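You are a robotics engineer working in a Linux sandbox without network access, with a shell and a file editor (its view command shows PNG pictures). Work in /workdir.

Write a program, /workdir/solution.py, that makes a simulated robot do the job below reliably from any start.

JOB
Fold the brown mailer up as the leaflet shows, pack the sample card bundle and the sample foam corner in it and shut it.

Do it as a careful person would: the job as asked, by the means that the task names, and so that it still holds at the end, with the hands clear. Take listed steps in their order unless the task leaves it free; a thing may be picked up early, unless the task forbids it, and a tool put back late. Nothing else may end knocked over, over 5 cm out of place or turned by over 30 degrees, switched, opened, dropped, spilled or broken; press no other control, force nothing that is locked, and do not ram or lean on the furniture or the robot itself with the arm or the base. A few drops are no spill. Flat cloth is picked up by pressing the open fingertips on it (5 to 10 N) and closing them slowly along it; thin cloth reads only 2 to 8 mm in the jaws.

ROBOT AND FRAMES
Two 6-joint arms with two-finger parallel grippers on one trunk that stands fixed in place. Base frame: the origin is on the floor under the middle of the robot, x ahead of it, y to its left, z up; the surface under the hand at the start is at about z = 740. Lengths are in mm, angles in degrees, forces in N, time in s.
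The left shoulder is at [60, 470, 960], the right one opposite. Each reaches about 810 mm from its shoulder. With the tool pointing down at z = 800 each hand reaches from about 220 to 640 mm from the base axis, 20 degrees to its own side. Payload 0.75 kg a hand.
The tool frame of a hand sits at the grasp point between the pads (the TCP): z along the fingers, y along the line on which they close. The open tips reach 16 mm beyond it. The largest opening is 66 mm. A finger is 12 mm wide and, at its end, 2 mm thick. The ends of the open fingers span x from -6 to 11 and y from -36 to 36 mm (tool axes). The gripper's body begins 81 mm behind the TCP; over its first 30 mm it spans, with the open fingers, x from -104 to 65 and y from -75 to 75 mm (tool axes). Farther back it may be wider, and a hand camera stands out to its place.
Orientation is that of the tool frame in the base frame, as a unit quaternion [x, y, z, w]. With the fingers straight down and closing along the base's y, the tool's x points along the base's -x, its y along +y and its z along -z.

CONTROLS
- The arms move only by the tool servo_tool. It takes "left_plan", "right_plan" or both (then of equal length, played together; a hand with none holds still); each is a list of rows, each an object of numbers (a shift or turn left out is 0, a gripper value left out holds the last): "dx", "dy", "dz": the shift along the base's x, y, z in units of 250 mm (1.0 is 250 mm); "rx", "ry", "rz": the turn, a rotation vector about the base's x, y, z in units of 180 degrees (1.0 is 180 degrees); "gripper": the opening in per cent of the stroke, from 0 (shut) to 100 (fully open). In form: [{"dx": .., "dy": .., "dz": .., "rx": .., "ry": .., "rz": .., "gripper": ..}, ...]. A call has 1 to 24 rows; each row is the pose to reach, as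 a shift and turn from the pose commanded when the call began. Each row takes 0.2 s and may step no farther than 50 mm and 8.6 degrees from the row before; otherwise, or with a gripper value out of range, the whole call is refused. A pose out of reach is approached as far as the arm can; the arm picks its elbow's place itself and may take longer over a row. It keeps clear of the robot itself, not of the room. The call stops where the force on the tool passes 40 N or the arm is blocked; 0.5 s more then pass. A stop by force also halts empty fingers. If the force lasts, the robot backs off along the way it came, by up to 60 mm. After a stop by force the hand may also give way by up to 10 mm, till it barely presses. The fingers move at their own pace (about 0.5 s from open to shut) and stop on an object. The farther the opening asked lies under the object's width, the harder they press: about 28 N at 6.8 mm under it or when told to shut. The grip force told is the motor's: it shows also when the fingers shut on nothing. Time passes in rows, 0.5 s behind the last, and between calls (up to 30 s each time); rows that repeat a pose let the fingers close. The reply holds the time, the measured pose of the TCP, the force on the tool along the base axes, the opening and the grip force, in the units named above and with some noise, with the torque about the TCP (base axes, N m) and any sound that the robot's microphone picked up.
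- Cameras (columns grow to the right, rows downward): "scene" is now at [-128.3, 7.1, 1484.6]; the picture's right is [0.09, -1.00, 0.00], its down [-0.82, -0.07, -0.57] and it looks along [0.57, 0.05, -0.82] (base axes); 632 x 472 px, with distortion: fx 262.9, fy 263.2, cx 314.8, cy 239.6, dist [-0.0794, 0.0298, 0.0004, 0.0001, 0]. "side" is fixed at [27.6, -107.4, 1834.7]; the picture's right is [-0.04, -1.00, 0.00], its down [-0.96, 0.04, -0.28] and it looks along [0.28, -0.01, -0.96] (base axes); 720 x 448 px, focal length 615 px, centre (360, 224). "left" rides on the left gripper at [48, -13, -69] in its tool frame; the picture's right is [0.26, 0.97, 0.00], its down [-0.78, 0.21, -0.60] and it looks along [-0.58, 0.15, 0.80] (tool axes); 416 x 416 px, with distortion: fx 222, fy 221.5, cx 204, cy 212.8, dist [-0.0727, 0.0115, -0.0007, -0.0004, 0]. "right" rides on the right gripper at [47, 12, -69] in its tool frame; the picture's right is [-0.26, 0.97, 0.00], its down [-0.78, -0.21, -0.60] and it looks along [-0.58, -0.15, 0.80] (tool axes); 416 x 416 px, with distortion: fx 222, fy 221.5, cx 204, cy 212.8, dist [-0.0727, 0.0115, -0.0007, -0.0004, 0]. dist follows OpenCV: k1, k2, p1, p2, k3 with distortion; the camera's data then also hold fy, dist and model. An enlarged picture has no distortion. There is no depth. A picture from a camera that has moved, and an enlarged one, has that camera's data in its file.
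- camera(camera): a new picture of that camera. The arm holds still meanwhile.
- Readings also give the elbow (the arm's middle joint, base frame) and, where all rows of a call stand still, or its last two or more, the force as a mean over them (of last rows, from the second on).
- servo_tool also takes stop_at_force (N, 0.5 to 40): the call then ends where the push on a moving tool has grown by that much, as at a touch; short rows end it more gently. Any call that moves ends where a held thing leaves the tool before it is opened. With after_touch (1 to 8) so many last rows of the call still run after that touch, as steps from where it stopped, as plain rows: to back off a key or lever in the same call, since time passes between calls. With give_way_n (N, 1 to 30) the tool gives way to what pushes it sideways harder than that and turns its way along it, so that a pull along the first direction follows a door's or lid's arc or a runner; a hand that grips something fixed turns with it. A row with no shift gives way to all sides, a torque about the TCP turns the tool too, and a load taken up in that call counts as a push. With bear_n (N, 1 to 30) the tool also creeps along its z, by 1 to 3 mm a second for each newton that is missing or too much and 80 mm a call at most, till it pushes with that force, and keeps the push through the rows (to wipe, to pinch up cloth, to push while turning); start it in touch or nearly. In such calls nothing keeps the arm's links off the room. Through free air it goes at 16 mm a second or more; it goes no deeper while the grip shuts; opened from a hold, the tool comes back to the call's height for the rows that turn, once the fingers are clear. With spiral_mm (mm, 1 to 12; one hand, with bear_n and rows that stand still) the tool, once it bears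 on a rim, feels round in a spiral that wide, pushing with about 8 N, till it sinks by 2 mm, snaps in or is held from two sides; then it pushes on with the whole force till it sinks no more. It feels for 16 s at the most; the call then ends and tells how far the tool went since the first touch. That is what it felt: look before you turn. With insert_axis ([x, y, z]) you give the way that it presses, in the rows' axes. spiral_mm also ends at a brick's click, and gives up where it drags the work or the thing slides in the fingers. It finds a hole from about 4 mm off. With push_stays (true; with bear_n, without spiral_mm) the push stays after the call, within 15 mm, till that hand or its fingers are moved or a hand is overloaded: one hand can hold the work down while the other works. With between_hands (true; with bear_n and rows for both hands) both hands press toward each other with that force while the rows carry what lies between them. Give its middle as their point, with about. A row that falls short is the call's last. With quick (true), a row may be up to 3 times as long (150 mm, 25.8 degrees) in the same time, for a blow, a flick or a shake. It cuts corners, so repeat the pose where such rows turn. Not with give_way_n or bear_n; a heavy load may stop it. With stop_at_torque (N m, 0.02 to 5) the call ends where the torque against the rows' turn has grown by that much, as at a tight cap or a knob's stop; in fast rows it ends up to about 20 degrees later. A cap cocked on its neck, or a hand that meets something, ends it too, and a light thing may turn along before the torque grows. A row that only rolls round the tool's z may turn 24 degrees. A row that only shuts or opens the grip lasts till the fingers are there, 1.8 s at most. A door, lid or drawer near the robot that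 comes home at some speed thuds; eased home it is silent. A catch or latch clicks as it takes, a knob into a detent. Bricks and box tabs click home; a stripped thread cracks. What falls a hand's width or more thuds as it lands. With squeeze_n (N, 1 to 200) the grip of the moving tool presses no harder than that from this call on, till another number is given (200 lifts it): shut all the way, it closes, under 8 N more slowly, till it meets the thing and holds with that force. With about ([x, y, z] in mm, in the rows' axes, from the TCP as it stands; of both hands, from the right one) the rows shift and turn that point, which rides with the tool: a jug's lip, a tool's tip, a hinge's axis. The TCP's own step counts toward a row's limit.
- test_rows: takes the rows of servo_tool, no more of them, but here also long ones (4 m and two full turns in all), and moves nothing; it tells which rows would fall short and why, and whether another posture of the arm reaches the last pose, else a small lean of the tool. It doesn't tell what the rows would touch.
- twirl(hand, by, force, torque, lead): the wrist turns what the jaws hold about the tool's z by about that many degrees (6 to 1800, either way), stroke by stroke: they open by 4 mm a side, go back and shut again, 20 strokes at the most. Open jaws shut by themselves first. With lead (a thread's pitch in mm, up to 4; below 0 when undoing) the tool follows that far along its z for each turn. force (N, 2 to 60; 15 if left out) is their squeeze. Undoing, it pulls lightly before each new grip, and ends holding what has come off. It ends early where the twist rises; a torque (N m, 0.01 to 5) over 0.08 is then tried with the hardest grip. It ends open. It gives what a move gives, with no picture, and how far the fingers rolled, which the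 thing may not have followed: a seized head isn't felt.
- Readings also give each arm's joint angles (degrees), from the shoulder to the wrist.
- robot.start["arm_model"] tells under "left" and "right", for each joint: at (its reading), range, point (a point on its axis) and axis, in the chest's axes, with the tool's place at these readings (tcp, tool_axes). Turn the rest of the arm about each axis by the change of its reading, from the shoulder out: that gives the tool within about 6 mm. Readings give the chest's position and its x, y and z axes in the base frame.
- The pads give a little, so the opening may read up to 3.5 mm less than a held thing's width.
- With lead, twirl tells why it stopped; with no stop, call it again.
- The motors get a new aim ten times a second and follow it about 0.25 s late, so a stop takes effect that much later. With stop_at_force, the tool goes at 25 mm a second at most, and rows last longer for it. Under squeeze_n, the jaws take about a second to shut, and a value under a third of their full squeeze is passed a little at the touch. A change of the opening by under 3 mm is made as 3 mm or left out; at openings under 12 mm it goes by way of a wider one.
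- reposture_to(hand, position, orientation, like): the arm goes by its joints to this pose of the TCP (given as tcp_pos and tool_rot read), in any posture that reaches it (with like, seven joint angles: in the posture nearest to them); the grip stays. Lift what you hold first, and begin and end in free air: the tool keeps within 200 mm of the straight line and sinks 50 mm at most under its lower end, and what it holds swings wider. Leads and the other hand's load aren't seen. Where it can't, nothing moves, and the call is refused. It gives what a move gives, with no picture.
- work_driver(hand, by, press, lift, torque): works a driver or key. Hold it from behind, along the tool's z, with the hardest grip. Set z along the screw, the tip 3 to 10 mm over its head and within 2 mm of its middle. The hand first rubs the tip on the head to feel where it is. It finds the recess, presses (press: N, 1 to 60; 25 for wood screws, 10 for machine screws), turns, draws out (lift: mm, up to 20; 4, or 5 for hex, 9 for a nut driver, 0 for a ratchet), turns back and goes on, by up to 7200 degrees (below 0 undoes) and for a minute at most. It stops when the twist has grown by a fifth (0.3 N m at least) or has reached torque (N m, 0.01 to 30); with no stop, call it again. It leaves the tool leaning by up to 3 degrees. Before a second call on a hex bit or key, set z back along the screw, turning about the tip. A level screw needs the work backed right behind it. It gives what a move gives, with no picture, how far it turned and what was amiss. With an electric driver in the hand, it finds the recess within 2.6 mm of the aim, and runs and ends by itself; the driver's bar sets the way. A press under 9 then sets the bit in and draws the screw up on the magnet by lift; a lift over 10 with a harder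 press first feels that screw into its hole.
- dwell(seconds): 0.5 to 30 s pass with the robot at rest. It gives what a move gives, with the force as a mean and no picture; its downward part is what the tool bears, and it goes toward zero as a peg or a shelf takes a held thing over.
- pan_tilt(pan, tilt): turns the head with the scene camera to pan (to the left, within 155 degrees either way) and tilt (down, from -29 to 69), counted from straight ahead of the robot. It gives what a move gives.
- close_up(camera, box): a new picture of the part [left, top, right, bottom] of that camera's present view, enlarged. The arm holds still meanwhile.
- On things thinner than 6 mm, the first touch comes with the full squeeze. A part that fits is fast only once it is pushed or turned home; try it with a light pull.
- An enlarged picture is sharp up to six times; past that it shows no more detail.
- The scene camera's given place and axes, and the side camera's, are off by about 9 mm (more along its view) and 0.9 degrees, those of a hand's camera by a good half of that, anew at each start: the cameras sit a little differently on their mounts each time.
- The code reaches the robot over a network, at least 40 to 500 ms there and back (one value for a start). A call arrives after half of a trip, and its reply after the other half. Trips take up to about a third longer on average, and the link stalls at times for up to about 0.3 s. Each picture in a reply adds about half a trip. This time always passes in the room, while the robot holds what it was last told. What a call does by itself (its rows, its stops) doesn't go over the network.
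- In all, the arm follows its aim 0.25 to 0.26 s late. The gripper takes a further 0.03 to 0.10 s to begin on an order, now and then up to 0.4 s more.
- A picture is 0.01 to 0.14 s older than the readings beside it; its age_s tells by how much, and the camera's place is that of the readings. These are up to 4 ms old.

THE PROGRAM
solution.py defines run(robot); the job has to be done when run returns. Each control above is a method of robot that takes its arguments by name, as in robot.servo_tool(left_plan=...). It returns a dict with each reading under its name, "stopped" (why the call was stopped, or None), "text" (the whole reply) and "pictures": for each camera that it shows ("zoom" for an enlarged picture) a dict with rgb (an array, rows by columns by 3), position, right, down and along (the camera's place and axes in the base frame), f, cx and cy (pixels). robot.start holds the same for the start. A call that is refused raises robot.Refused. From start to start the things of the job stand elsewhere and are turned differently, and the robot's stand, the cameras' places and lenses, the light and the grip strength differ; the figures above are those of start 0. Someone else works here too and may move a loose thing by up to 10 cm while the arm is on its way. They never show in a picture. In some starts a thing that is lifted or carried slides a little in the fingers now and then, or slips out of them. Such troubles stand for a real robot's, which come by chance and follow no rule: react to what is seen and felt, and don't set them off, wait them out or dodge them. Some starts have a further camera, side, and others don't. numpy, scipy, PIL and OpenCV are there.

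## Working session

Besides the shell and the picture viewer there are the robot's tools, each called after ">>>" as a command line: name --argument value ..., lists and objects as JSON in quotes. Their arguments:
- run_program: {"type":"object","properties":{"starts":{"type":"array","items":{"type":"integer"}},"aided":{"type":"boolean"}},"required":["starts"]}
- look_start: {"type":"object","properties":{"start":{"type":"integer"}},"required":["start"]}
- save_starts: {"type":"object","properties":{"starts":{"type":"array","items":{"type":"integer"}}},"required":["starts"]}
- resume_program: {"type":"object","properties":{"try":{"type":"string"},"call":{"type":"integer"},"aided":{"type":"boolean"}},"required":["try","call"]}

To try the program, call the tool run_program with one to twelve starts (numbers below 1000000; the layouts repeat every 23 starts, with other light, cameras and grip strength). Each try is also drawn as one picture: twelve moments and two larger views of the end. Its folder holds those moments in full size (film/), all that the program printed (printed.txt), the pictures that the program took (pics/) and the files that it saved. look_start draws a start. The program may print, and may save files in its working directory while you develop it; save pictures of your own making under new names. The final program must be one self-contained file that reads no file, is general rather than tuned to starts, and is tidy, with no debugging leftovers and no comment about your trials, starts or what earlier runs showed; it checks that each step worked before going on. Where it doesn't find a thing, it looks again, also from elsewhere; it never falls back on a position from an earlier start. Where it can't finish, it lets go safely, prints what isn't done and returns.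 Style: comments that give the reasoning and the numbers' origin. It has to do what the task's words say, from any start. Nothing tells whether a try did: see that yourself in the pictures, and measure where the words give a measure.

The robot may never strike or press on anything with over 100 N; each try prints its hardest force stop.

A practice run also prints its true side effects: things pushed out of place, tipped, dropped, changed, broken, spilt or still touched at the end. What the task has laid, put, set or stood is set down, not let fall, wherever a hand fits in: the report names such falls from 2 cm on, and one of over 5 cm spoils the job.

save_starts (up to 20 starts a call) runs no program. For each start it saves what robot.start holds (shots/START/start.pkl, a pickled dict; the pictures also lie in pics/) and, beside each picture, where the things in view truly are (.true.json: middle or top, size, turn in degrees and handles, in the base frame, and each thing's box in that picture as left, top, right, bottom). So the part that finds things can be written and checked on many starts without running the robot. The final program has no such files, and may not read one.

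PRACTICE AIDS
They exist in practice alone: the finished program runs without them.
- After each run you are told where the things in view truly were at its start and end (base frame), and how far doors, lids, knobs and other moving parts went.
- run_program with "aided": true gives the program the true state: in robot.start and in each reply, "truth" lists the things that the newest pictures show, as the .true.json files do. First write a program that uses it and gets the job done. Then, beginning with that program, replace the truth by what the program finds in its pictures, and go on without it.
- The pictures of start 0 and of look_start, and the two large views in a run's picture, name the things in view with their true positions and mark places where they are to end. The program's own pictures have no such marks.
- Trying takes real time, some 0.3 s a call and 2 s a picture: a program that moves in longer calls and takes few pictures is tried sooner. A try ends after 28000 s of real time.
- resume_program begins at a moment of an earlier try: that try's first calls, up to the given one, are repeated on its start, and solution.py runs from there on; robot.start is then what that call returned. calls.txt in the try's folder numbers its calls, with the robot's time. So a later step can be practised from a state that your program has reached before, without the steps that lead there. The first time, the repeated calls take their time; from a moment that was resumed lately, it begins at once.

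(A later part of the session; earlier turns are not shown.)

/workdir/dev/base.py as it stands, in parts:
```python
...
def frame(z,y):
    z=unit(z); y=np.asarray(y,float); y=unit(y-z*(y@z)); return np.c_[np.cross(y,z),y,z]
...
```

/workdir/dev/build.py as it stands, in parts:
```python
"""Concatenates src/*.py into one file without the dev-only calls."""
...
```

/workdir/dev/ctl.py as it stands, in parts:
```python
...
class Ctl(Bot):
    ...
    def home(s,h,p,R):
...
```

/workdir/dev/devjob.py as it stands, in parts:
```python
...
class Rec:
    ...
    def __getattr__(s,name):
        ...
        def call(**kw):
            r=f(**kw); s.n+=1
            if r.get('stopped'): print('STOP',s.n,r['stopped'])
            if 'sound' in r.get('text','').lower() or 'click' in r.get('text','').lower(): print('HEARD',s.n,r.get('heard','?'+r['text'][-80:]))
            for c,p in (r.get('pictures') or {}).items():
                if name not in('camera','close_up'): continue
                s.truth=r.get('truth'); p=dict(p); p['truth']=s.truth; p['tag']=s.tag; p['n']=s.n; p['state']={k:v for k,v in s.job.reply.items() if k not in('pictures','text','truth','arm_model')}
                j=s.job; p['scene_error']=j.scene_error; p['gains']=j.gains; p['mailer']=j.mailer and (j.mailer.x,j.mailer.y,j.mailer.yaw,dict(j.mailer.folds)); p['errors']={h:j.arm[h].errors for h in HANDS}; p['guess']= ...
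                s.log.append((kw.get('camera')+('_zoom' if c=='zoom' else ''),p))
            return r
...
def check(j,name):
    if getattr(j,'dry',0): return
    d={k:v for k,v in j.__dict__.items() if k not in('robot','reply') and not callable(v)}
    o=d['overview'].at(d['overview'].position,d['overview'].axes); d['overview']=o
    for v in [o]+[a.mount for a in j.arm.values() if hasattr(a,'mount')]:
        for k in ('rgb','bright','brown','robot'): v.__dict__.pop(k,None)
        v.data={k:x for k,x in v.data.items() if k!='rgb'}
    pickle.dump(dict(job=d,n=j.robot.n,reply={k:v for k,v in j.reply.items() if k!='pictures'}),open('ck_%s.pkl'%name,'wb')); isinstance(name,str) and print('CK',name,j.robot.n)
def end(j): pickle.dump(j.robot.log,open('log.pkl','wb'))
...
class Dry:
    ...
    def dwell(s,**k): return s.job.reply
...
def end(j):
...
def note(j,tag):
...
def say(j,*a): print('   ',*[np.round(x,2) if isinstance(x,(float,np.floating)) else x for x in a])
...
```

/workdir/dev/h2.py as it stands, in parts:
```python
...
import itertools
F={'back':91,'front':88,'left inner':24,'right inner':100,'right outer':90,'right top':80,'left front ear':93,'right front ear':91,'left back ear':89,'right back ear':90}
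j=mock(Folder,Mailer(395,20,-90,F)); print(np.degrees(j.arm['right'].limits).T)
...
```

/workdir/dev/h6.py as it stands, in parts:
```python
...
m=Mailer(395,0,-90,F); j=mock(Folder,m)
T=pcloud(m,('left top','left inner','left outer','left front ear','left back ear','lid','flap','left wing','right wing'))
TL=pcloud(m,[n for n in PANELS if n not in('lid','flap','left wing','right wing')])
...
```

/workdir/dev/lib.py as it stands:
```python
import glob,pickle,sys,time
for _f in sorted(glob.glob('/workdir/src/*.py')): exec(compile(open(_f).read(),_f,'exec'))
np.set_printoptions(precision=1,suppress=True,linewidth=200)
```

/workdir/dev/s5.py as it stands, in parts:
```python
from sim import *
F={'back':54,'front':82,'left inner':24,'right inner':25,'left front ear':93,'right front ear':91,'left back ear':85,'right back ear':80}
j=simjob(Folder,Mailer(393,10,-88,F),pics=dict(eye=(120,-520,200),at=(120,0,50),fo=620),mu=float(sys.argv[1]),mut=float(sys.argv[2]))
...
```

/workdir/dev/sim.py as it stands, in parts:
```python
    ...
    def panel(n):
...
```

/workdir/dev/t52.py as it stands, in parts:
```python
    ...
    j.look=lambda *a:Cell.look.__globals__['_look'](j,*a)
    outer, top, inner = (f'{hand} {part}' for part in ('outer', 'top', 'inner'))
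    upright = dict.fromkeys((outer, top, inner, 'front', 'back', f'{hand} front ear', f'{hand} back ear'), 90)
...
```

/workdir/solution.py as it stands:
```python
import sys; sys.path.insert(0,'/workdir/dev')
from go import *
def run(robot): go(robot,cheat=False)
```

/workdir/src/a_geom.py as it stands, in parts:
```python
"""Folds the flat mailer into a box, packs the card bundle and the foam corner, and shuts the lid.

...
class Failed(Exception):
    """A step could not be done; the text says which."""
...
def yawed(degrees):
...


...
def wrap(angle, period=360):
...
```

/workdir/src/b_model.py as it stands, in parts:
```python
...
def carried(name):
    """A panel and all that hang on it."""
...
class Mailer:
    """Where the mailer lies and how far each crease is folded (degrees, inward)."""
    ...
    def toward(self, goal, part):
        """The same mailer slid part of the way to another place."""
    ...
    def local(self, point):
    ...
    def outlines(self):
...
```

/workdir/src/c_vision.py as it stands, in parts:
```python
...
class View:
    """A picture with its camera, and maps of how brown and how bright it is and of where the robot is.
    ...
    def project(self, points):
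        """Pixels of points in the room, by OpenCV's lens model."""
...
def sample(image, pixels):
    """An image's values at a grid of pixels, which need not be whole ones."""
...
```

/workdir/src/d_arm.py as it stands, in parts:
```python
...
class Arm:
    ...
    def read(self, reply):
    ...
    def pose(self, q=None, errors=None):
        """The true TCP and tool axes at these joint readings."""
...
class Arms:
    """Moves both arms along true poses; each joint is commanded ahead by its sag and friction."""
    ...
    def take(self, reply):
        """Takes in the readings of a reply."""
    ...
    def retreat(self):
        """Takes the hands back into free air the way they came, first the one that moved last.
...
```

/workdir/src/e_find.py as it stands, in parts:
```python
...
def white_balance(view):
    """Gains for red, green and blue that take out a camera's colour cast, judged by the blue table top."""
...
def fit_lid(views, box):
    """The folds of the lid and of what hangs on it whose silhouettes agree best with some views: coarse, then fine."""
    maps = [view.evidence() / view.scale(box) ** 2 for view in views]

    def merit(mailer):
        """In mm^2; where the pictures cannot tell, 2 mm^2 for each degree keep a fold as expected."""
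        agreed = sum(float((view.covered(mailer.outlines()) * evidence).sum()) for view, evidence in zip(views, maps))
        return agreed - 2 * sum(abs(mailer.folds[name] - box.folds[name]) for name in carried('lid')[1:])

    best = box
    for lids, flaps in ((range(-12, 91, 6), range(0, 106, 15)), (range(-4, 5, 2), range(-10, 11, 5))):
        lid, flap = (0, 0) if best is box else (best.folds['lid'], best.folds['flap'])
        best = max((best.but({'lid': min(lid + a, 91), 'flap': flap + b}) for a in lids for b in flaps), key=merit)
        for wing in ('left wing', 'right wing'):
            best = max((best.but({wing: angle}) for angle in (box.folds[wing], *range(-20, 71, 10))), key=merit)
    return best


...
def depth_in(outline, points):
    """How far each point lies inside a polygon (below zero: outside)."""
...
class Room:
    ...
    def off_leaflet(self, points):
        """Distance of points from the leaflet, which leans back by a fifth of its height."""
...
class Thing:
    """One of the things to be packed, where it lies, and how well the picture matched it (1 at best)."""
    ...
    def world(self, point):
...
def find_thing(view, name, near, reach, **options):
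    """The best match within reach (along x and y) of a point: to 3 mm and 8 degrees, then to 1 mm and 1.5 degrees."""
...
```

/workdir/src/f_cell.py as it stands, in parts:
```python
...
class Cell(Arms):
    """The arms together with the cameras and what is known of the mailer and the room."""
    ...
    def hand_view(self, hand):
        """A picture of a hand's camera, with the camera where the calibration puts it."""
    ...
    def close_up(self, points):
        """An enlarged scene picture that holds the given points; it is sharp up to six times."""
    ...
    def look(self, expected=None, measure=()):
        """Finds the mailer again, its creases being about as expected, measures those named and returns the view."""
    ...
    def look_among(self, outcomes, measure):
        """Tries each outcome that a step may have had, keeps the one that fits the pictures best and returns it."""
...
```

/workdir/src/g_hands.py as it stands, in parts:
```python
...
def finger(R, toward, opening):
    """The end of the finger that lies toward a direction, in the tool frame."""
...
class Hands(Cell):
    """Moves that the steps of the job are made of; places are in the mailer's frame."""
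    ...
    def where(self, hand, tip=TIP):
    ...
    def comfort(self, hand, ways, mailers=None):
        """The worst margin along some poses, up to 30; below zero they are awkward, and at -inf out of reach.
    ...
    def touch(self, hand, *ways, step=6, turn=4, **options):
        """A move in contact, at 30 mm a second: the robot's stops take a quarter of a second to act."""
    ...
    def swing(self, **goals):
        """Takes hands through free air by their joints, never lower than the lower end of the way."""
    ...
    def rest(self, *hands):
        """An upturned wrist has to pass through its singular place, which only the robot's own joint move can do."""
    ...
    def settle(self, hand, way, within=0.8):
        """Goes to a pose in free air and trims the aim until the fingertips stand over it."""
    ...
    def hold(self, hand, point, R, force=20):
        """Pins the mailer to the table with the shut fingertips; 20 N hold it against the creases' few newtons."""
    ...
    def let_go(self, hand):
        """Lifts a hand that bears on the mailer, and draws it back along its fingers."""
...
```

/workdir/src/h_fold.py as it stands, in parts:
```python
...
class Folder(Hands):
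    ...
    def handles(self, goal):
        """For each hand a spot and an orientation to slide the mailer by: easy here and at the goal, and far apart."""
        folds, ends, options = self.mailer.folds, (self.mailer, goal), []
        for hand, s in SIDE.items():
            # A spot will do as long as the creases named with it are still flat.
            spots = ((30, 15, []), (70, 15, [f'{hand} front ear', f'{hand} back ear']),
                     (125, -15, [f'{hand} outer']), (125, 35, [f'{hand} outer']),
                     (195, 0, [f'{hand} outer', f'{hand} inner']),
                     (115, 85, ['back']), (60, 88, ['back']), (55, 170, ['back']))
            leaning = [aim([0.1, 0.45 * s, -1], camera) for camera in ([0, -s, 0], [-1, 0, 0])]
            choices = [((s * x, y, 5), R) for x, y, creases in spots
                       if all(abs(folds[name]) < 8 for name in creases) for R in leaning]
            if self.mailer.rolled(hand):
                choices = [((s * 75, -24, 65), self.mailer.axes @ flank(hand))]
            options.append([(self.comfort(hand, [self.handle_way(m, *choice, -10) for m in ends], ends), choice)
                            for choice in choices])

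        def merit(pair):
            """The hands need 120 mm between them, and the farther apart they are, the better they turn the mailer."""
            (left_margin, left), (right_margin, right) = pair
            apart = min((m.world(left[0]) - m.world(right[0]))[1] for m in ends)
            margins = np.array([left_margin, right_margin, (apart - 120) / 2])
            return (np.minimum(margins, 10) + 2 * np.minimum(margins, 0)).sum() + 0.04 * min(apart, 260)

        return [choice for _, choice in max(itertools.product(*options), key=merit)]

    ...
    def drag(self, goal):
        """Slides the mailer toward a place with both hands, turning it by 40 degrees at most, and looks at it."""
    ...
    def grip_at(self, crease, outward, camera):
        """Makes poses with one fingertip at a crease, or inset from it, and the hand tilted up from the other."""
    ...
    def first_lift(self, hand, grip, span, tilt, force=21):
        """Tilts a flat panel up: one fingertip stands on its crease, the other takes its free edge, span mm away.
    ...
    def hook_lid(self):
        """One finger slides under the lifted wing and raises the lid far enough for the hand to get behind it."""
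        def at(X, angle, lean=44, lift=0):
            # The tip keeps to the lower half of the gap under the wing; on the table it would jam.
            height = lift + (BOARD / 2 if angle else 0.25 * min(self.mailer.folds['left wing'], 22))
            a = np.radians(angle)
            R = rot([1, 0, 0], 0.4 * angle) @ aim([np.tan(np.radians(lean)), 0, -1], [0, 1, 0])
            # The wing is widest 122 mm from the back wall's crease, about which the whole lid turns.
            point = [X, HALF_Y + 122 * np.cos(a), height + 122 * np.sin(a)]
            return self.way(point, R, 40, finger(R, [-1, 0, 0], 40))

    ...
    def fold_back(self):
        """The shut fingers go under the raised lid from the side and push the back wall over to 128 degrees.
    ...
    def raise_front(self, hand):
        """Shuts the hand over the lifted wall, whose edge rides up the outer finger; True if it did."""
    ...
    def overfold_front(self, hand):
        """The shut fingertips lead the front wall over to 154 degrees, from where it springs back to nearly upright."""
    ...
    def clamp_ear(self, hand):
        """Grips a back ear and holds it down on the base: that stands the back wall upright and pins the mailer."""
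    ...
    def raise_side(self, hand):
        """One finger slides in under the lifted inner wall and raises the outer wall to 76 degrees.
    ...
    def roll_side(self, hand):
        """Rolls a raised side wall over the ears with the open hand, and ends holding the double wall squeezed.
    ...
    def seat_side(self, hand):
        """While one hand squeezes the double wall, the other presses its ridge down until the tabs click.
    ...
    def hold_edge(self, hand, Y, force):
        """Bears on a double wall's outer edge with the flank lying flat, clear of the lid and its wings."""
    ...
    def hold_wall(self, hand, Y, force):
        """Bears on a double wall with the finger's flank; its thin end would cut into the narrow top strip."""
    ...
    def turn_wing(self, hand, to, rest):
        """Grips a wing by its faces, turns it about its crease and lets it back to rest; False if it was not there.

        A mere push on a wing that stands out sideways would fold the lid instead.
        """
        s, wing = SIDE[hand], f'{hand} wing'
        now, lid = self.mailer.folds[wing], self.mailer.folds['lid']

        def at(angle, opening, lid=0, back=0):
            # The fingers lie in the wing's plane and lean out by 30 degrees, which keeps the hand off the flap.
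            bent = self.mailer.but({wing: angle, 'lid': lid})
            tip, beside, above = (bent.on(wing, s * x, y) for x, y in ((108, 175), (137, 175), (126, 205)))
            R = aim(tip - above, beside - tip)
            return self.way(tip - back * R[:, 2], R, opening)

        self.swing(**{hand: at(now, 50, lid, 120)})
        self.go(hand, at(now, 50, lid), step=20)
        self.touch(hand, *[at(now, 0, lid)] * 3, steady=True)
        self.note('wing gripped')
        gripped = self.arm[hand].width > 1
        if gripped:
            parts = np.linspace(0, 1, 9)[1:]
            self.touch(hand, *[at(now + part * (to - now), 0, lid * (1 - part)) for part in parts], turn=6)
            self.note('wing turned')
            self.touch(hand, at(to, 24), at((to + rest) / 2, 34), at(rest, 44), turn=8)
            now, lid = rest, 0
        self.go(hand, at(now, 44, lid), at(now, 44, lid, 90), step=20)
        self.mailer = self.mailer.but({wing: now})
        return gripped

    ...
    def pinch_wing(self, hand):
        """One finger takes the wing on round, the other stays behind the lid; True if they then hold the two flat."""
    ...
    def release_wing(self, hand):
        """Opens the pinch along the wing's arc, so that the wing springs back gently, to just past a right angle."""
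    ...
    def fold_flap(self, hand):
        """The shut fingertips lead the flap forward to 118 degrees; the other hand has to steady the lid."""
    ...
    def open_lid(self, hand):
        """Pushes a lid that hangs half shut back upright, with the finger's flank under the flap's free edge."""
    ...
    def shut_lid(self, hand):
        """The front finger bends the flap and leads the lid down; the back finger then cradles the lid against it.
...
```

```bash
cd /workdir; grep -h -A1 "inspected" runs/115_start*/notes.txt | grep -v "^--" | cut -c1-200 | grep -v "^CK\|look"; grep -h "STOP\|TROUBLE" runs/115_start*/notes.txt | cut -c1-170
```

```text
    inspected [-24.7  11.7   0. ] 179.34 0.75
  pushed l[-8,2,13] w0 F[4,1,1] | li=86 ri=86 [346,17,-88,0]  c[-43, 4, 11] yaw-3 t0 f[386, 63, 8] yaw167 t0
    inspected [31.2  7.1  0. ] -90.6 0.77
    inspected [-25.    2.1   0. ] 0.23 0.72
  pushed l[-7,1,13] w0 F[3,1,0] | li=86 ri=86 [341,9,-90,0]  c[-38, 1, 11] yaw-1 t0 f[417, -28, 8] yaw10 t0
    inspected [ 34.  -11.1   0. ] 0.31 0.7
    inspected [-22.9  11.2   0. ] 179.08 0.69
  pushed l[-9,3,12] w0 F[4,2,0] | li=86 ri=86 [338,11,-89,0]  c[-40, -6, 11] yaw-2 t0 f[372, 64, 8] yaw-59 t0
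    inspected [30.9 -9.2  0. ] 0.15 0.71
    inspected [-27.   9.   0.] 179.59 0.71
  pushed l[-7,2,13] w0 F[4,1,0] | li=86 ri=86 [344,8,-91,0]  c[-36, -1, 11] yaw-2 t0 f[397, 17, 8] yaw-68 t0
    inspected [29.  -8.9  0. ] 0.66 0.74
    inspected [-26.   10.1   0. ] 179.37 0.72
  pushed l[-8,2,12] w0 F[4,1,0] | li=86 [346,12,-89,0]  c[-41, 5, 11] yaw-3 t0 f[348, -1, 8] yaw180 t0
    inspected [33.  8.  0.] -89.58 0.77
    inspected [-28.  11.   0.] -179.05 0.72
  pushed l[-7,2,13] w0 F[3,1,1] | li=86 [340,4,-90,0]  c[-35, -2, 11] yaw-1 t0 f[347, 66, 8] yaw28 t0
    inspected [33.  7.  0.] -89.48 0.74
    inspected [-23.1   9.9   0. ] 179.84 0.68
  pushed l[-7,1,12] w0 F[3,2,0] | li=86 ri=86 [339,13,-90,0]  c[-43, -5, 11] yaw-2 t0 f[334, 110, 8] yaw34 t0
    inspected [33.9  9.2  0. ] -90.58 0.75
    inspected [-27.  10.   0.] 179.41 0.72
  pushed l[-9,2,13] w0 F[4,2,0] | li=86 ri=86 [347,13,-90,0]  c[-43, 3, 11] yaw-1 t0 f[368, -8, 8] yaw-59 t0
    inspected [31. -8.  0.] 0.53 0.73
    inspected [-22.9  12.1   0. ] -179.37 0.72
  pushed l[-7,3,14] w0 F[3,0,1] | li=86 ri=86 [343,5,-90,0]  c[-34, -1, 11] yaw-2 t0 f[399, -64, 8] yaw-11 t0
    inspected [30.9 -9.2  0. ] 0.12 0.73
    inspected [-25.9  13.1   0. ] -179.33 0.76
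  pushed l[-8,3,14] w0 F[3,1,0] | li=86 ri=86 [348,9,-90,0]  c[-38, 7, 11] yaw-1 t0 f[381, 9, 8] yaw-26 t0
    inspected [ 31.9 -10.2   0. ] -1.35 0.74
    inspected [-25.8  10.5   0. ] -179.67 0.71
  pushed l[-8,3,12] w0 F[4,1,0] | li=86 ri=86 [339,7,-89,0]  c[-38, -4, 11] yaw-1 t0 f[326, -21, 8] yaw-60 t0
    inspected [30.8 -9.6  0. ] -0.59 0.71
    inspected [-24.  -0.   0.] 179.57 0.71
  pushed l[-9,-1,12] w0 F[3,0,0] | li=86 ri=86 [341,9,-90,0]  c[-42, 3, 11] yaw178 t0 f[335, 31, 8] yaw-10 t0
    inspected [32.  -6.9  0. ] -0.84 0.75
STOP 110 stopped in row 5 (left hand): the held thing left the tool; the commanded pose is now the measured one
STOP 429 stopped in row 4 (right hand): the held thing left the tool; the commanded pose is now the measured one
STOP 432 stopped in row 2 (left hand): the force on the tool passed its limit at 40 N (the readings are from after the stop); the commanded pose is now the measured one
STOP 575 stopped in row 4 (left hand): the force on the tool passed its limit at 44 N (the readings are from after the stop); the commanded pose is now the measured one
STOP 784 stopped in row 1 (right hand): the held thing left the tool; the commanded pose is now the measured one
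STOP 133 stopped in row 5 (left hand): the held thing left the tool; the commanded pose is now the measured one
STOP 274 stopped in row 7 (right hand): the force on the tool passed its limit at 40 N (the readings are from after the stop); the commanded pose is now the measured one
STOP 442 stopped in row 4 (right hand): the held thing left the tool; the commanded pose is now the measured one
STOP 500 stopped in row 2 (left hand): the force on the tool passed its limit at 40 N (the readings are from after the stop); the commanded pose is now the measured one
STOP 453 stopped in row 4 (right hand): the held thing left the tool; the commanded pose is now the measured one
STOP 762 stopped in row 1 (right hand): the held thing left the tool; the commanded pose is now the measured one
STOP 230 stopped in row 6 (left hand): the held thing left the tool; the commanded pose is now the measured one
STOP 406 stopped in row 4 (right hand): the held thing left the tool; the commanded pose is now the measured one
STOP 429 stopped in row 1 (left hand): the force on the tool passed its limit at 42 N (the readings are from after the stop); the commanded pose is now the measured one
STOP 504 stopped in row 2 (left hand): the force on the tool passed its limit at 40 N (the readings are from after the stop); the commanded pose is now the measured one
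STOP 442 stopped in row 4 (right hand): the held thing left the tool; the commanded pose is now the measured one
STOP 124 stopped in row 9 (left hand): the force on the tool passed its limit at 40 N (the readings are from after the stop); the commanded pose is now the measured one
STOP 222 stopped in row 2 (left hand): the force on the tool passed its limit at 43 N (the readings are from after the stop); the commanded pose is now the measured one
STOP 256 stopped in row 2 (left hand): the force on the tool passed its limit at 42 N (the readings are from after the stop); the commanded pose is now the measured one
STOP 306 stopped in row 6 (left hand): the held thing left the tool; the commanded pose is now the measured one
STOP 255 stopped in row 6 (left hand): the held thing left the tool; the commanded pose is now the measured one
STOP 758 stopped in row 1 (right hand): the held thing left the tool; the commanded pose is now the measured one
STOP 250 stopped in row 6 (left hand): the held thing left the tool; the commanded pose is now the measured one
STOP 108 stopped in row 5 (left hand): the held thing left the tool; the commanded pose is now the measured one
STOP 148 stopped in row 3 (left hand): the held thing left the tool; the commanded pose is now the measured one
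STOP 421 stopped in row 2 (left hand): the force on the tool passed its limit at 40 N (the readings are from after the stop); the commanded pose is now the measured one
STOP 255 stopped in row 6 (left hand): the held thing left the tool; the commanded pose is now the measured one
STOP 106 stopped in row 8 (left hand): the force on the tool passed its limit at 40 N (the readings are from after the stop); the commanded pose is now the measured one
STOP 236 stopped in row 6 (left hand): the held thing left the tool; the commanded pose is now the measured one
STOP 412 stopped in row 4 (right hand): the held thing left the tool; the commanded pose is now the measured one
```

```bash
cd /workdir
cat > src/i_pack.py <<'E'
# ---------------------------------------------------------------- packing
class Grip:
    """A way to take a thing and lay it in the box: the spot gripped, in the thing's own frame, and where it goes."""

    def __init__(self, spot, place, turn):
        self.spot, self.place, self.turn = np.array([*spot, 0.0]), place, turn

    def axes(self, lean):
        """In the box the fingers close along X, and the hand leans forward to keep its camera off the lid."""
        return yawed(-self.turn) @ aim([0, lean, -1], [0, 1, 0])


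LEAN = 0.28                          # tangent of that lean
# For each thing: its hand, the width gripped, the squeeze (foam dents from 7 N on) and the two grips that fit the box,
# whose floor is 168 by 110 mm. The foam corner is taken by one of its legs.
PACKING = {'card bundle': ('left', 52, 14, [Grip((0, 0), (-24, 0), 0), Grip((0, 0), (-24, 0), 180)]),
           'foam corner': ('right', 24, 7, [Grip((-23, 10), (33, -7), 0), Grip((10, -23), (33, 6), -90)])}
SURE = 0.66                          # a picture of the thing matches better than this; anything else matches worse
LIKELY = 0.55                        # enough close by, where the fingers hide a part and nothing else is in question


class Packer(Folder):
    """Finds the card bundle and the foam corner, moves them out of the way and lays them in the box."""

    def glances(self, name):
        """The best match for a thing in one look after another.

        First the scene camera looks over the whole table and then closely at the best match, a second time with the
        arms standing aside. After that the hands' cameras look down on each part of the table in turn.
        """
        for _ in range(2):
            view = self.close_up(np.array([[x, y, 0] for x in (220, 700) for y in (-520, 520)]))
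            near = find_thing(view, name, np.array([450, 0, 0]), (230, 540)).middle
            view = self.close_up(near + [[x, y, 0] for x in (-90, 90) for y in (-90, 90)])
            yield find_thing(view, name, near, (21, 21))
            self.swing(**{hand: Way(REST[hand] + [-40, -130 * SIDE[hand], 60], DOWN) for hand in HANDS})
        self.rest(*HANDS)
        for hand in (PACKING[name][0], OTHER[PACKING[name][0]]):
            for y in -SIDE[hand] * np.array([200, 420]):
                self.swing(**{hand: Way([300, y, 290], DOWN, OPEN)})      # over the upright lid's 235 mm
                view = self.hand_view(hand)
                self.rest(hand)
                yield find_thing(view, name, np.array([430, y, 0]), (200, 240))

    def find(self, name):
        return next((thing for thing in self.glances(name) if thing.match > SURE), None)

    @staticmethod
    def grip_way(thing, grip, lean, lift, opening=None, push=(0, 0, 0)):
        """With no lift, the finger ends are 4 mm over the table, so they just clear the box's floor too."""
        R = yawed(thing.yaw) @ grip.axes(lean)
        return Way(thing.world(grip.spot) + (4 + lift) * UP - R @ TIP, R, opening, push)

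    def haul(self, thing, goal, grip, lean):
        """The easiest way from one place of a thing to another, 14 mm over the table: its margin and its poses.

        The thing may be turned either way round, and evenly or mostly toward the end.
        """
        hand, shift, options = PACKING[thing.name][0], goal.middle - thing.middle, []
        short = wrap(goal.yaw - thing.yaw)
        for turn, delay in itertools.product((short, short - 360 * np.sign(short)), (1, 2.5)):
            count = int(max(abs(turn) / 8, np.linalg.norm(shift) / 30, 2))
            places = [Thing(thing.name, *(thing.middle + part * shift)[:2], thing.yaw + turn * part ** delay)
                      for part in np.linspace(0, 1, count + 1)]
            ways = [self.grip_way(place, grip, lean, 14) for place in places]
            margin = self.comfort(hand, [self.grip_way(thing, grip, lean, 0)] + ways)
            options.append((margin - abs(turn) / 60 - delay / 2, ways))
        return max(options, key=lambda option: option[0])

    def holds(self, name):
        """Whether the jaws' opening fits the thing; foam may be squashed to less than half."""
        hand, width = PACKING[name][:2]
        return 0.4 * width < self.arm[hand].width < width + 5

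    def pick(self, thing, grip, lean):
        """Grips a thing on the table after a last look from the hand; False if it has gone or is not in the jaws."""
        hand, width, squeeze, _ = PACKING[thing.name]
        above = Grip((0, 0), grip.place, grip.turn)      # from over its middle, no finger hides the thing
        self.swing(**{hand: self.grip_way(thing, above, lean, 130, OPEN)})
        self.go(hand, self.grip_way(thing, above, lean, 60))
        seen = find_thing(self.hand_view(hand), thing.name, thing.middle, (30, 30), looks=hues)
        turn = wrap(seen.yaw - thing.yaw, 180 if thing.name == 'card bundle' else 360)
        self.say('pick', thing.name, seen.middle - thing.middle, turn, seen.match)
        if seen.match < LIKELY or np.linalg.norm(seen.middle - thing.middle) > 20 or abs(turn) > 15:
            return False
        thing.middle, thing.yaw = seen.middle, thing.yaw + turn
        self.go(hand, self.grip_way(thing, grip, lean, 40))
        self.settle(hand, self.grip_way(thing, grip, lean, 22, min(OPEN, width + 22)), 1.2)
        self.touch(hand, self.grip_way(thing, grip, lean, 0))
        self.touch(hand, self.grip_way(thing, grip, lean, 0, 0), squeeze_n=squeeze)
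        self.say('gripped', self.arm[hand].width, self.where(hand))
        return self.holds(thing.name)

    def carry(self, name, ways, step=25):
        """Takes a thing along; False if it has left the jaws or has met something. A little sliding does no harm."""
        hand = PACKING[name][0]
        for _ in range(3):
            arrived = self.go(hand, *ways, step=step, free=False, carrying=True)
            if arrived or not self.holds(name) or 'left the tool' not in self.stopped:
                return arrived and self.holds(name)
            ways = ways[np.argmin([np.linalg.norm(way.p - self.arm[hand].pose()[0]) for way in ways]):]
        return False

    def set_down(self, thing, grip, lean, opening):
        """Lowers what the hand holds onto the table or the box's floor and opens; False if it did not get there."""
        hand = PACKING[thing.name][0]
        self.carry(thing.name, [self.grip_way(thing, grip, lean, 2, push=-2 * UP)], 9)
        self.say('down', self.arm[hand].width, self.where(hand))
        if self.where(hand)[2] > THICK + 2:          # it stands on something
            return False
        self.shift(hand, 0 * UP, opening, free=False)
        self.shift(hand, 25 * UP, free=False, step=9, squeeze_n=200)
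        return True

    def bring(self, thing, goal, grip, lean):
        """Carries a thing low over the table, where a slip is no fall, and lays it down; True if it got there."""
        return (self.pick(thing, grip, lean) and self.carry(thing.name, self.haul(thing, goal, grip, lean)[1])
                and self.set_down(goal, grip, lean, OPEN))

    def lift_off(self, hand):
        """Straight up from whatever the hand did, sideways out from before the lid, and to rest."""
        if self.where(hand)[2] < 100:
            self.shift(hand, 3 * UP, OPEN, free=False, squeeze_n=200)
            self.shift(hand, (115 - self.where(hand)[2]) * UP, free=False, step=20)
        if abs(self.where(hand)[0]) < 200:
            self.shift(hand, [0, min(-50 - self.where(hand)[1], 0), 10])
            self.shift(hand, [SIDE[hand] * 240 - self.where(hand)[0], 0, 0])
        self.rest(hand)

    def free_spots(self, thing, keep_off):
        """The nearest few spots on the thing's side of the table that are clear of some points and of the leaflet."""
        s = -SIDE[PACKING[thing.name][0]]
        spots = np.array([(x, s * y, 0) for x in range(290, 600, 40) for y in range(200, 520, 40)], float)
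        # The thing reaches 52 mm from its middle; the rest of each gap is room for the hand.
        room = np.array([min(np.linalg.norm((keep_off - spot)[:, :2], axis=1).min() - 105,
                             self.room.off_leaflet(spot) - 120, depth_in(self.room.table, spot)[0] - 65, 0)
                         for spot in spots])
        handy = np.array([380, s * 400, 0])          # before its arm's shoulder
        cost = np.linalg.norm(spots - thing.middle, axis=1) + np.linalg.norm(spots - handy, axis=1) - 10 * room
        return spots[np.argsort(cost)[:4], :2]

    def park(self, thing, keep_off):
        """Lays a thing down on the handiest free spot, turned so that it is easy to take again."""
        hand, _, _, grips = PACKING[thing.name]
        options = []
        for lean, grip, spot in itertools.product((LEAN, 0.6, -0.3), grips, self.free_spots(thing, keep_off)):
            # The hand's camera points forward and outward, 60 degrees from where it points in the box.
            goal = Thing(thing.name, *spot, grip.turn - 90 - 60 * SIDE[hand])
            options.append((min(self.haul(thing, goal, grip, lean)[0], 10) - 2 * (lean != LEAN), goal, grip, lean))
        margin, goal, grip, lean = max(options, key=lambda option: option[0])
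        self.say('park', thing.name, margin, goal.middle, lean)
        if margin < -12:
            raise Failed(f'the {thing.name} is out of reach')
        self.bring(thing, goal, grip, lean)
        self.lift_off(hand)

    def put_aside(self, name, keep_off):
        """Moves a thing if it lies within 40 mm of where the mailer will be; on a crowded table less must do."""
        for gap in (40, 8, 8, 8, 8, 8):
            thing = self.find(name)
            if thing is None:
                raise Failed(f'the {name} was not found')
            if np.linalg.norm((keep_off[:, None] - thing.corners())[..., :2], axis=2).min() > gap:
                return
            self.park(thing, keep_off)
        raise Failed(f'the {name} could not be put out of the way')

    def in_box(self, name, place, turn):
        """A thing as it would lie at a place given in the mailer's frame."""
        return Thing(name, *self.mailer.world([*place, 0])[:2], self.mailer.yaw + turn)

    def load(self, thing, station):
        """One attempt to lay a thing in the box, which belongs at the station; True if it was let go there."""
        name = thing.name
        hand, width, _, grips = PACKING[name]
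        stops = [(self.in_box(name, (SIDE[hand] * 200, 0), grip.turn), grip) for grip in grips]
        margin, beside, grip = max(((self.haul(thing, *stop, LEAN)[0], *stop) for stop in stops),
                                   key=lambda option: option[0])
        self.say('load', name, margin)
        crowded = np.abs(self.mailer.local(thing.corners())[:, 0]).min() < HALF_X + 35
        if crowded:                                  # no finger fits between the two, so the box is slid off it
            box = self.mailer
            self.drag(Mailer(box.x, box.y + 60 * np.sign(box.y - thing.middle[1]), box.yaw))
        if crowded or margin < -5:
            self.park(thing, station.world([[x, y, 0] for x in (-230, 0, 230) for y in (-60, 60)]))
            return False
        # A thing may slide in the jaws on its way, so it is gripped afresh beside the box before it goes over the wall.
        if self.bring(thing, beside, grip, LEAN) and self.pick(beside, grip, LEAN):
            self.look()
            goal = self.in_box(name, grip.place, grip.turn)
            # At this height it clears the wall's 65 mm even if it hangs by its upper edge.
            high = [self.grip_way(place, grip, LEAN, 84) for place in (beside, goal)]
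            if self.carry(name, high):
                self.note('over')
                if self.set_down(goal, grip, LEAN, width + 7):
                    self.shift(hand, 75 * UP, step=20)
                    return True
            if self.holds(name):                     # something is in the way: back to the table, so that nothing falls
                self.shift(hand, max(90 - self.where(hand)[2], 0) * UP, free=False)
                if self.carry(name, high[:1]):
                    self.set_down(beside, grip, LEAN, OPEN)
        self.lift_off(hand)
        return False

    def inspect(self, name):
        """Looks for a thing in the box with its hand's camera, coming from the front to stay off the lid."""
        hand = PACKING[name][0]
        s, R = SIDE[hand], aim([0, LEAN, -1], [0, 1, 0])
        if abs(self.where(hand)[0]) > 100:
            self.swing(**{hand: self.way([s * 230, -50, 115], R, OPEN)})
            self.go(hand, self.way([s * 20, -50, 115], R))
        self.go(hand, self.way([s * 20, -12, 105], R, OPEN))
        thing = find_thing(self.hand_view(hand), name, self.mailer.world([0, 0, 0]), (66, 66),
                           top=THICK + BOARD, ground=CARD, looks=hues)
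        self.say('inspected', self.mailer.local(thing.middle), wrap(thing.yaw - self.mailer.yaw), thing.match)
        return thing

    def is_inside(self, thing):
        """The walls' inner faces are 84 and 55 mm from the middle; the picture may be 7 mm off."""
        return thing.match > LIKELY and (np.abs(self.mailer.local(thing.corners())[:, :2]) < [92, 62]).all()

    def pack(self, name, station):
        """Gets a thing into the box, which belongs at the station, and returns it as seen there from the hand."""
        for _ in range(7):
            self.look()
            self.place(station, 25)
            thing = self.find(name)
            if thing and not self.is_inside(thing) and not self.load(thing, station):
                continue
            thing = self.inspect(name)
            if self.is_inside(thing):
                return thing
            self.lift_off(PACKING[name][0])
        raise Failed(f'the {name} is not in the box')

    def make_room(self, bundle):
        """Pushes the bundle to the left of X = -30, off the foam's place; the open fingers could not put it there."""
        def at(x, z):
            return self.way([x, np.clip(Y, -8, 3), z], aim([0, LEAN, -1], [0, 1, 0]), 0)

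        for _ in range(3):
            X, Y, _ = self.mailer.local(bundle.middle)
            self.go('left', at(X + 42, 100), at(X + 42, 30))
            self.touch('left', at(X + 42, 9), at(-12, 9))
            self.note('pushed')
            self.touch('left', at(-4, 12))
            self.go('left', at(-4, 110))
            bundle = self.inspect(bundle.name)
            if not self.is_inside(bundle) or self.mailer.local(bundle.middle)[0] < -30:
                return
E
cat > src/j_job.py <<'E'
# ---------------------------------------------------------------- the job
def swept(stations):
    """Points of the flat blank's outline as it is slid through some places."""
    corners = np.vstack([panel['outline'] for panel in PANELS.values()]) @ np.eye(2, 3)
    return np.vstack([a.toward(b, part).world(corners)
                      for a, b in zip(stations, stations[1:]) for part in np.linspace(0.15, 1, 7)])


class Job(Packer):
    """The steps of the job, each with its check and its repeats."""

    def __init__(self, robot):
        super().__init__(robot)
        self.for_back = self.for_front = self.for_ears = self.for_box = None      # where the mailer is worked on

    def work_place(self, x, y, yaw, footholds):
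        """The place nearest to x, y at which the fingertips find the table under the given spots of the mailer."""
        def cost(place):
            short = 6 - depth_in(self.room.table, place.world([(*spot, 0) for spot in footholds])).min()
            return 20 * max(short, 0) + 2 * abs(place.x - x) + abs(place.y - y)

        return min((Mailer(x + dx, y + dy, yaw) for dx in range(0, 31, 10) for dy in range(-100, 1, 10)), key=cost)

    def route(self, goal):
        """Places to slide the blank through so that its lid passes the leaflet."""
        start = self.mailer
        routes = [[goal]] + [[Mailer(start.x, y, yaw), goal]
                             for y in (goal.y, goal.y + 45) for yaw in (start.yaw, goal.yaw)]
        return max(routes, key=lambda route: min(self.room.off_leaflet(swept([start] + route)), 10) - 2 * len(route))

    def clear(self):
        """Takes both hands off the mailer and to rest."""
        for hand in HANDS:
            if self.arm[hand].push.any():
                self.let_go(hand)
        self.rest(*HANDS)

    def attempt(self, act, place=None):
        """Does a step with the mailer in its place, anew if it was moved meanwhile, and takes the hands away.

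        One stop may be the joints' friction; at the second the step is broken off. Returns whether it was carried out.
        """
        for _ in range(4):
            trouble, done, self.patience = None, False, 1
            try:
                if place:
                    self.place(place)
                done = act() is not False
            except (Moved, Blocked) as reason:
                trouble = reason
            self.patience = np.inf
            if trouble:
                self.say('TROUBLE', trouble)
                self.retreat()
            self.clear()
            if not isinstance(trouble, Moved):
                return done
            self.look()
        raise trouble

    def crease(self, name, least, expected, place, act, tries=4):
        """Works a crease, with the mailer in its place, until it is seen to stay folded by at least so much."""
        while self.mailer.folds[name] < least:
            if tries == 0:
                raise Failed(f'the {name} panel does not stay folded')
            tries -= 1
            self.look(expected if self.attempt(act, place) else {}, [name])

    def loosen(self, name, least, most, hand, place, crease, outward, camera, span):
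        """Lifts a flat panel toward most degrees, again and again, until it stays far enough up for a finger."""
        def act():
            tilt = min(54, most - max(self.mailer.folds[name], 0))      # at more, the hand's body meets the table
            self.first_lift(hand, self.grip_at(crease, outward, camera), span, tilt)

        self.crease(name, least, {name: least + 5}, place, act, 6)

    def make_space(self):
        """Chooses the work places and takes the two things out of the mailer's way to them.

        At these places both arms reach the parts in hand with the gripper clear of the robot's deck. For the back wall
        the mailer is turned so that the left arm gets behind the lid; later its front wall faces the robot.
        """
        self.for_back = self.work_place(338, 112, -65, [(60, -120), (-150, 178)])
        self.for_front = self.work_place(395, 10, -90, [(-232, -26), (232, -26), (-125, -95), (125, -95)])
        self.for_box = self.work_place(345, self.for_front.y, -90, [(-235, 0), (235, 0)])
        self.for_ears = Mailer(self.for_box.x - 7, self.for_box.y, -94)
        lying = swept([self.mailer] + self.route(self.for_back))
        later = swept([self.for_back, self.for_front, self.for_box])
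        for name in PACKING:
            self.put_aside(name, np.vstack([lying, later[later[:, 0] < 540]]))      # by then the lid is raised
        self.look()
        for place in self.route(self.for_back)[:-1]:
            self.place(place, 25)

    def raise_back_wall(self):
        def act():
            self.hold('right', (75, -41), aim([-0.75, 0, -1], [0, -1, 0]))
            if self.mailer.folds['back'] < 16:
                self.hook_lid()
            self.fold_back()

        # The front wall's first lift needs the room that the lid will take.
        self.loosen('front', 22, 68, 'left', self.for_back, (60, -HALF_Y), (0, -1), [-1, 0, 0], 63)
        self.loosen('left wing', 10, 45, 'left', self.for_back, (-82, 178), (-1, 0), [0, 1, 0], 56)
        # The lid's weight keeps the wall leaning until the side walls catch its ears.
        self.crease('back', 44, {'back': 58}, self.for_back, act)

    def raise_front_wall(self):
        def act():
            self.hold('right', (76, 20), aim([-0.75, 0.05, -1], [1, 0, 0]), 19)
            if self.mailer.folds['front'] > 42 or self.raise_front('left'):
                self.overfold_front('left')

        # The first lifts of the inner walls need the room that the ears will take.
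        for hand, s in SIDE.items():
            self.loosen(f'{hand} inner', 14, 60, hand, self.for_front, (s * 163.1, -26), (s, 0), [0, -1, 0], 63)
        # Leaning out by over 18 degrees, the wall would hold its ears too high for the side walls to roll over.
        expected = {'front': 84, 'left front ear': -30, 'right front ear': -30}
        self.crease('front', 72, expected, self.for_front, act)

    def fold_ear(self, hand, wall, spot, R):
        """Folds one ear while the other hand pins the base at a spot."""
        place, fold = (self.for_front, self.fold_front_ear) if wall == 'front' else (self.for_ears, self.fold_back_ear)

        def act():
            self.hold(OTHER[hand], spot, R)
            fold(hand)

        ear = f'{hand} {wall} ear'
        self.crease(ear, 68, {ear: 86}, place, act)

    def fold_ears(self):
        """The pinning hand keeps as far from the working one as the ears already folded allow."""
        from_left = aim([0.75, 0, -1], [-0.87, -0.5, 0])
        self.fold_ear('left', 'front', (66, 5), aim([-0.7, 0, -1], [1, 0, 0]))
        self.fold_ear('right', 'front', (-75, 30), from_left)
        self.fold_ear('right', 'back', (-75, 30), from_left)
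        self.fold_ear('left', 'back', (20, 0), aim([-0.2, 0, -1], [-1, 0, 0]))

    def lock_side(self, hand, roll):
        """Rolls a side wall in and seats its tabs, until it is seen to stay upright with the hands off."""
        outer, top, inner = (f'{hand} {part}' for part in ('outer', 'top', 'inner'))
        upright = dict.fromkeys((outer, top, inner, 'front', 'back', f'{hand} front ear', f'{hand} back ear'), 90)

        def act():
            # Under a wall that has sprung back there is no room for a finger to slide the mailer by.
            self.place(self.for_front, 12 if self.mailer.folds[top] < 20 else 40)
            roll()
            self.seat_side(hand)
            self.shift(hand, 0 * UP, OPEN)
            self.shift(hand, [0, -20, 90])

        for _ in range(5):
            # A wall that is not locked springs back, its top strip creased or not, and so does the back wall.
            back = min(self.mailer.folds['back'] + 8, 90)
            sprung = [{outer: 50, top: 39, inner: 71, 'back': back}, {outer: 50, top: 2, inner: 64, 'back': back}]
            self.attempt(act)
            if self.look_among([upright, {}] + sprung, [f'{hand} wing']) is upright:
                # The tabs have caught; a push on the middle of the wall takes them right home.
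                self.attempt(lambda: self.hold_wall(hand, -10, 24))
                self.look(upright)
                return
            self.look({}, [outer, 'back'])
        raise Failed(f'the {hand} wall is not locked')

    def lock_right_side(self):
        def lift():
            self.hold('left', (-12, 0), aim([0.22, 0, -1], [1, -0.2, 0]), 22)
            self.raise_side('right')

        def roll():
            # The back ear only goes into the wall if the back wall is held upright.
            self.clamp_ear('left')
            self.roll_side('right')
            self.shift('left', 0 * UP, 30)
            self.shift('left', [0, -25, 110])

        self.crease('right outer', 20, {'right outer': 34}, self.for_front, lift)
        self.look({}, ['back'])
        self.lock_side('right', roll)

    def lock_left_side(self):
        def roll():
            self.hold('right', (46, 2), aim([-0.22, 0.28, -1], [0, 1, 0]), 24)
            if self.mailer.folds['left outer'] < 12:
                # The wing, which was bent to lift the lid by, would now be in the wall's way.
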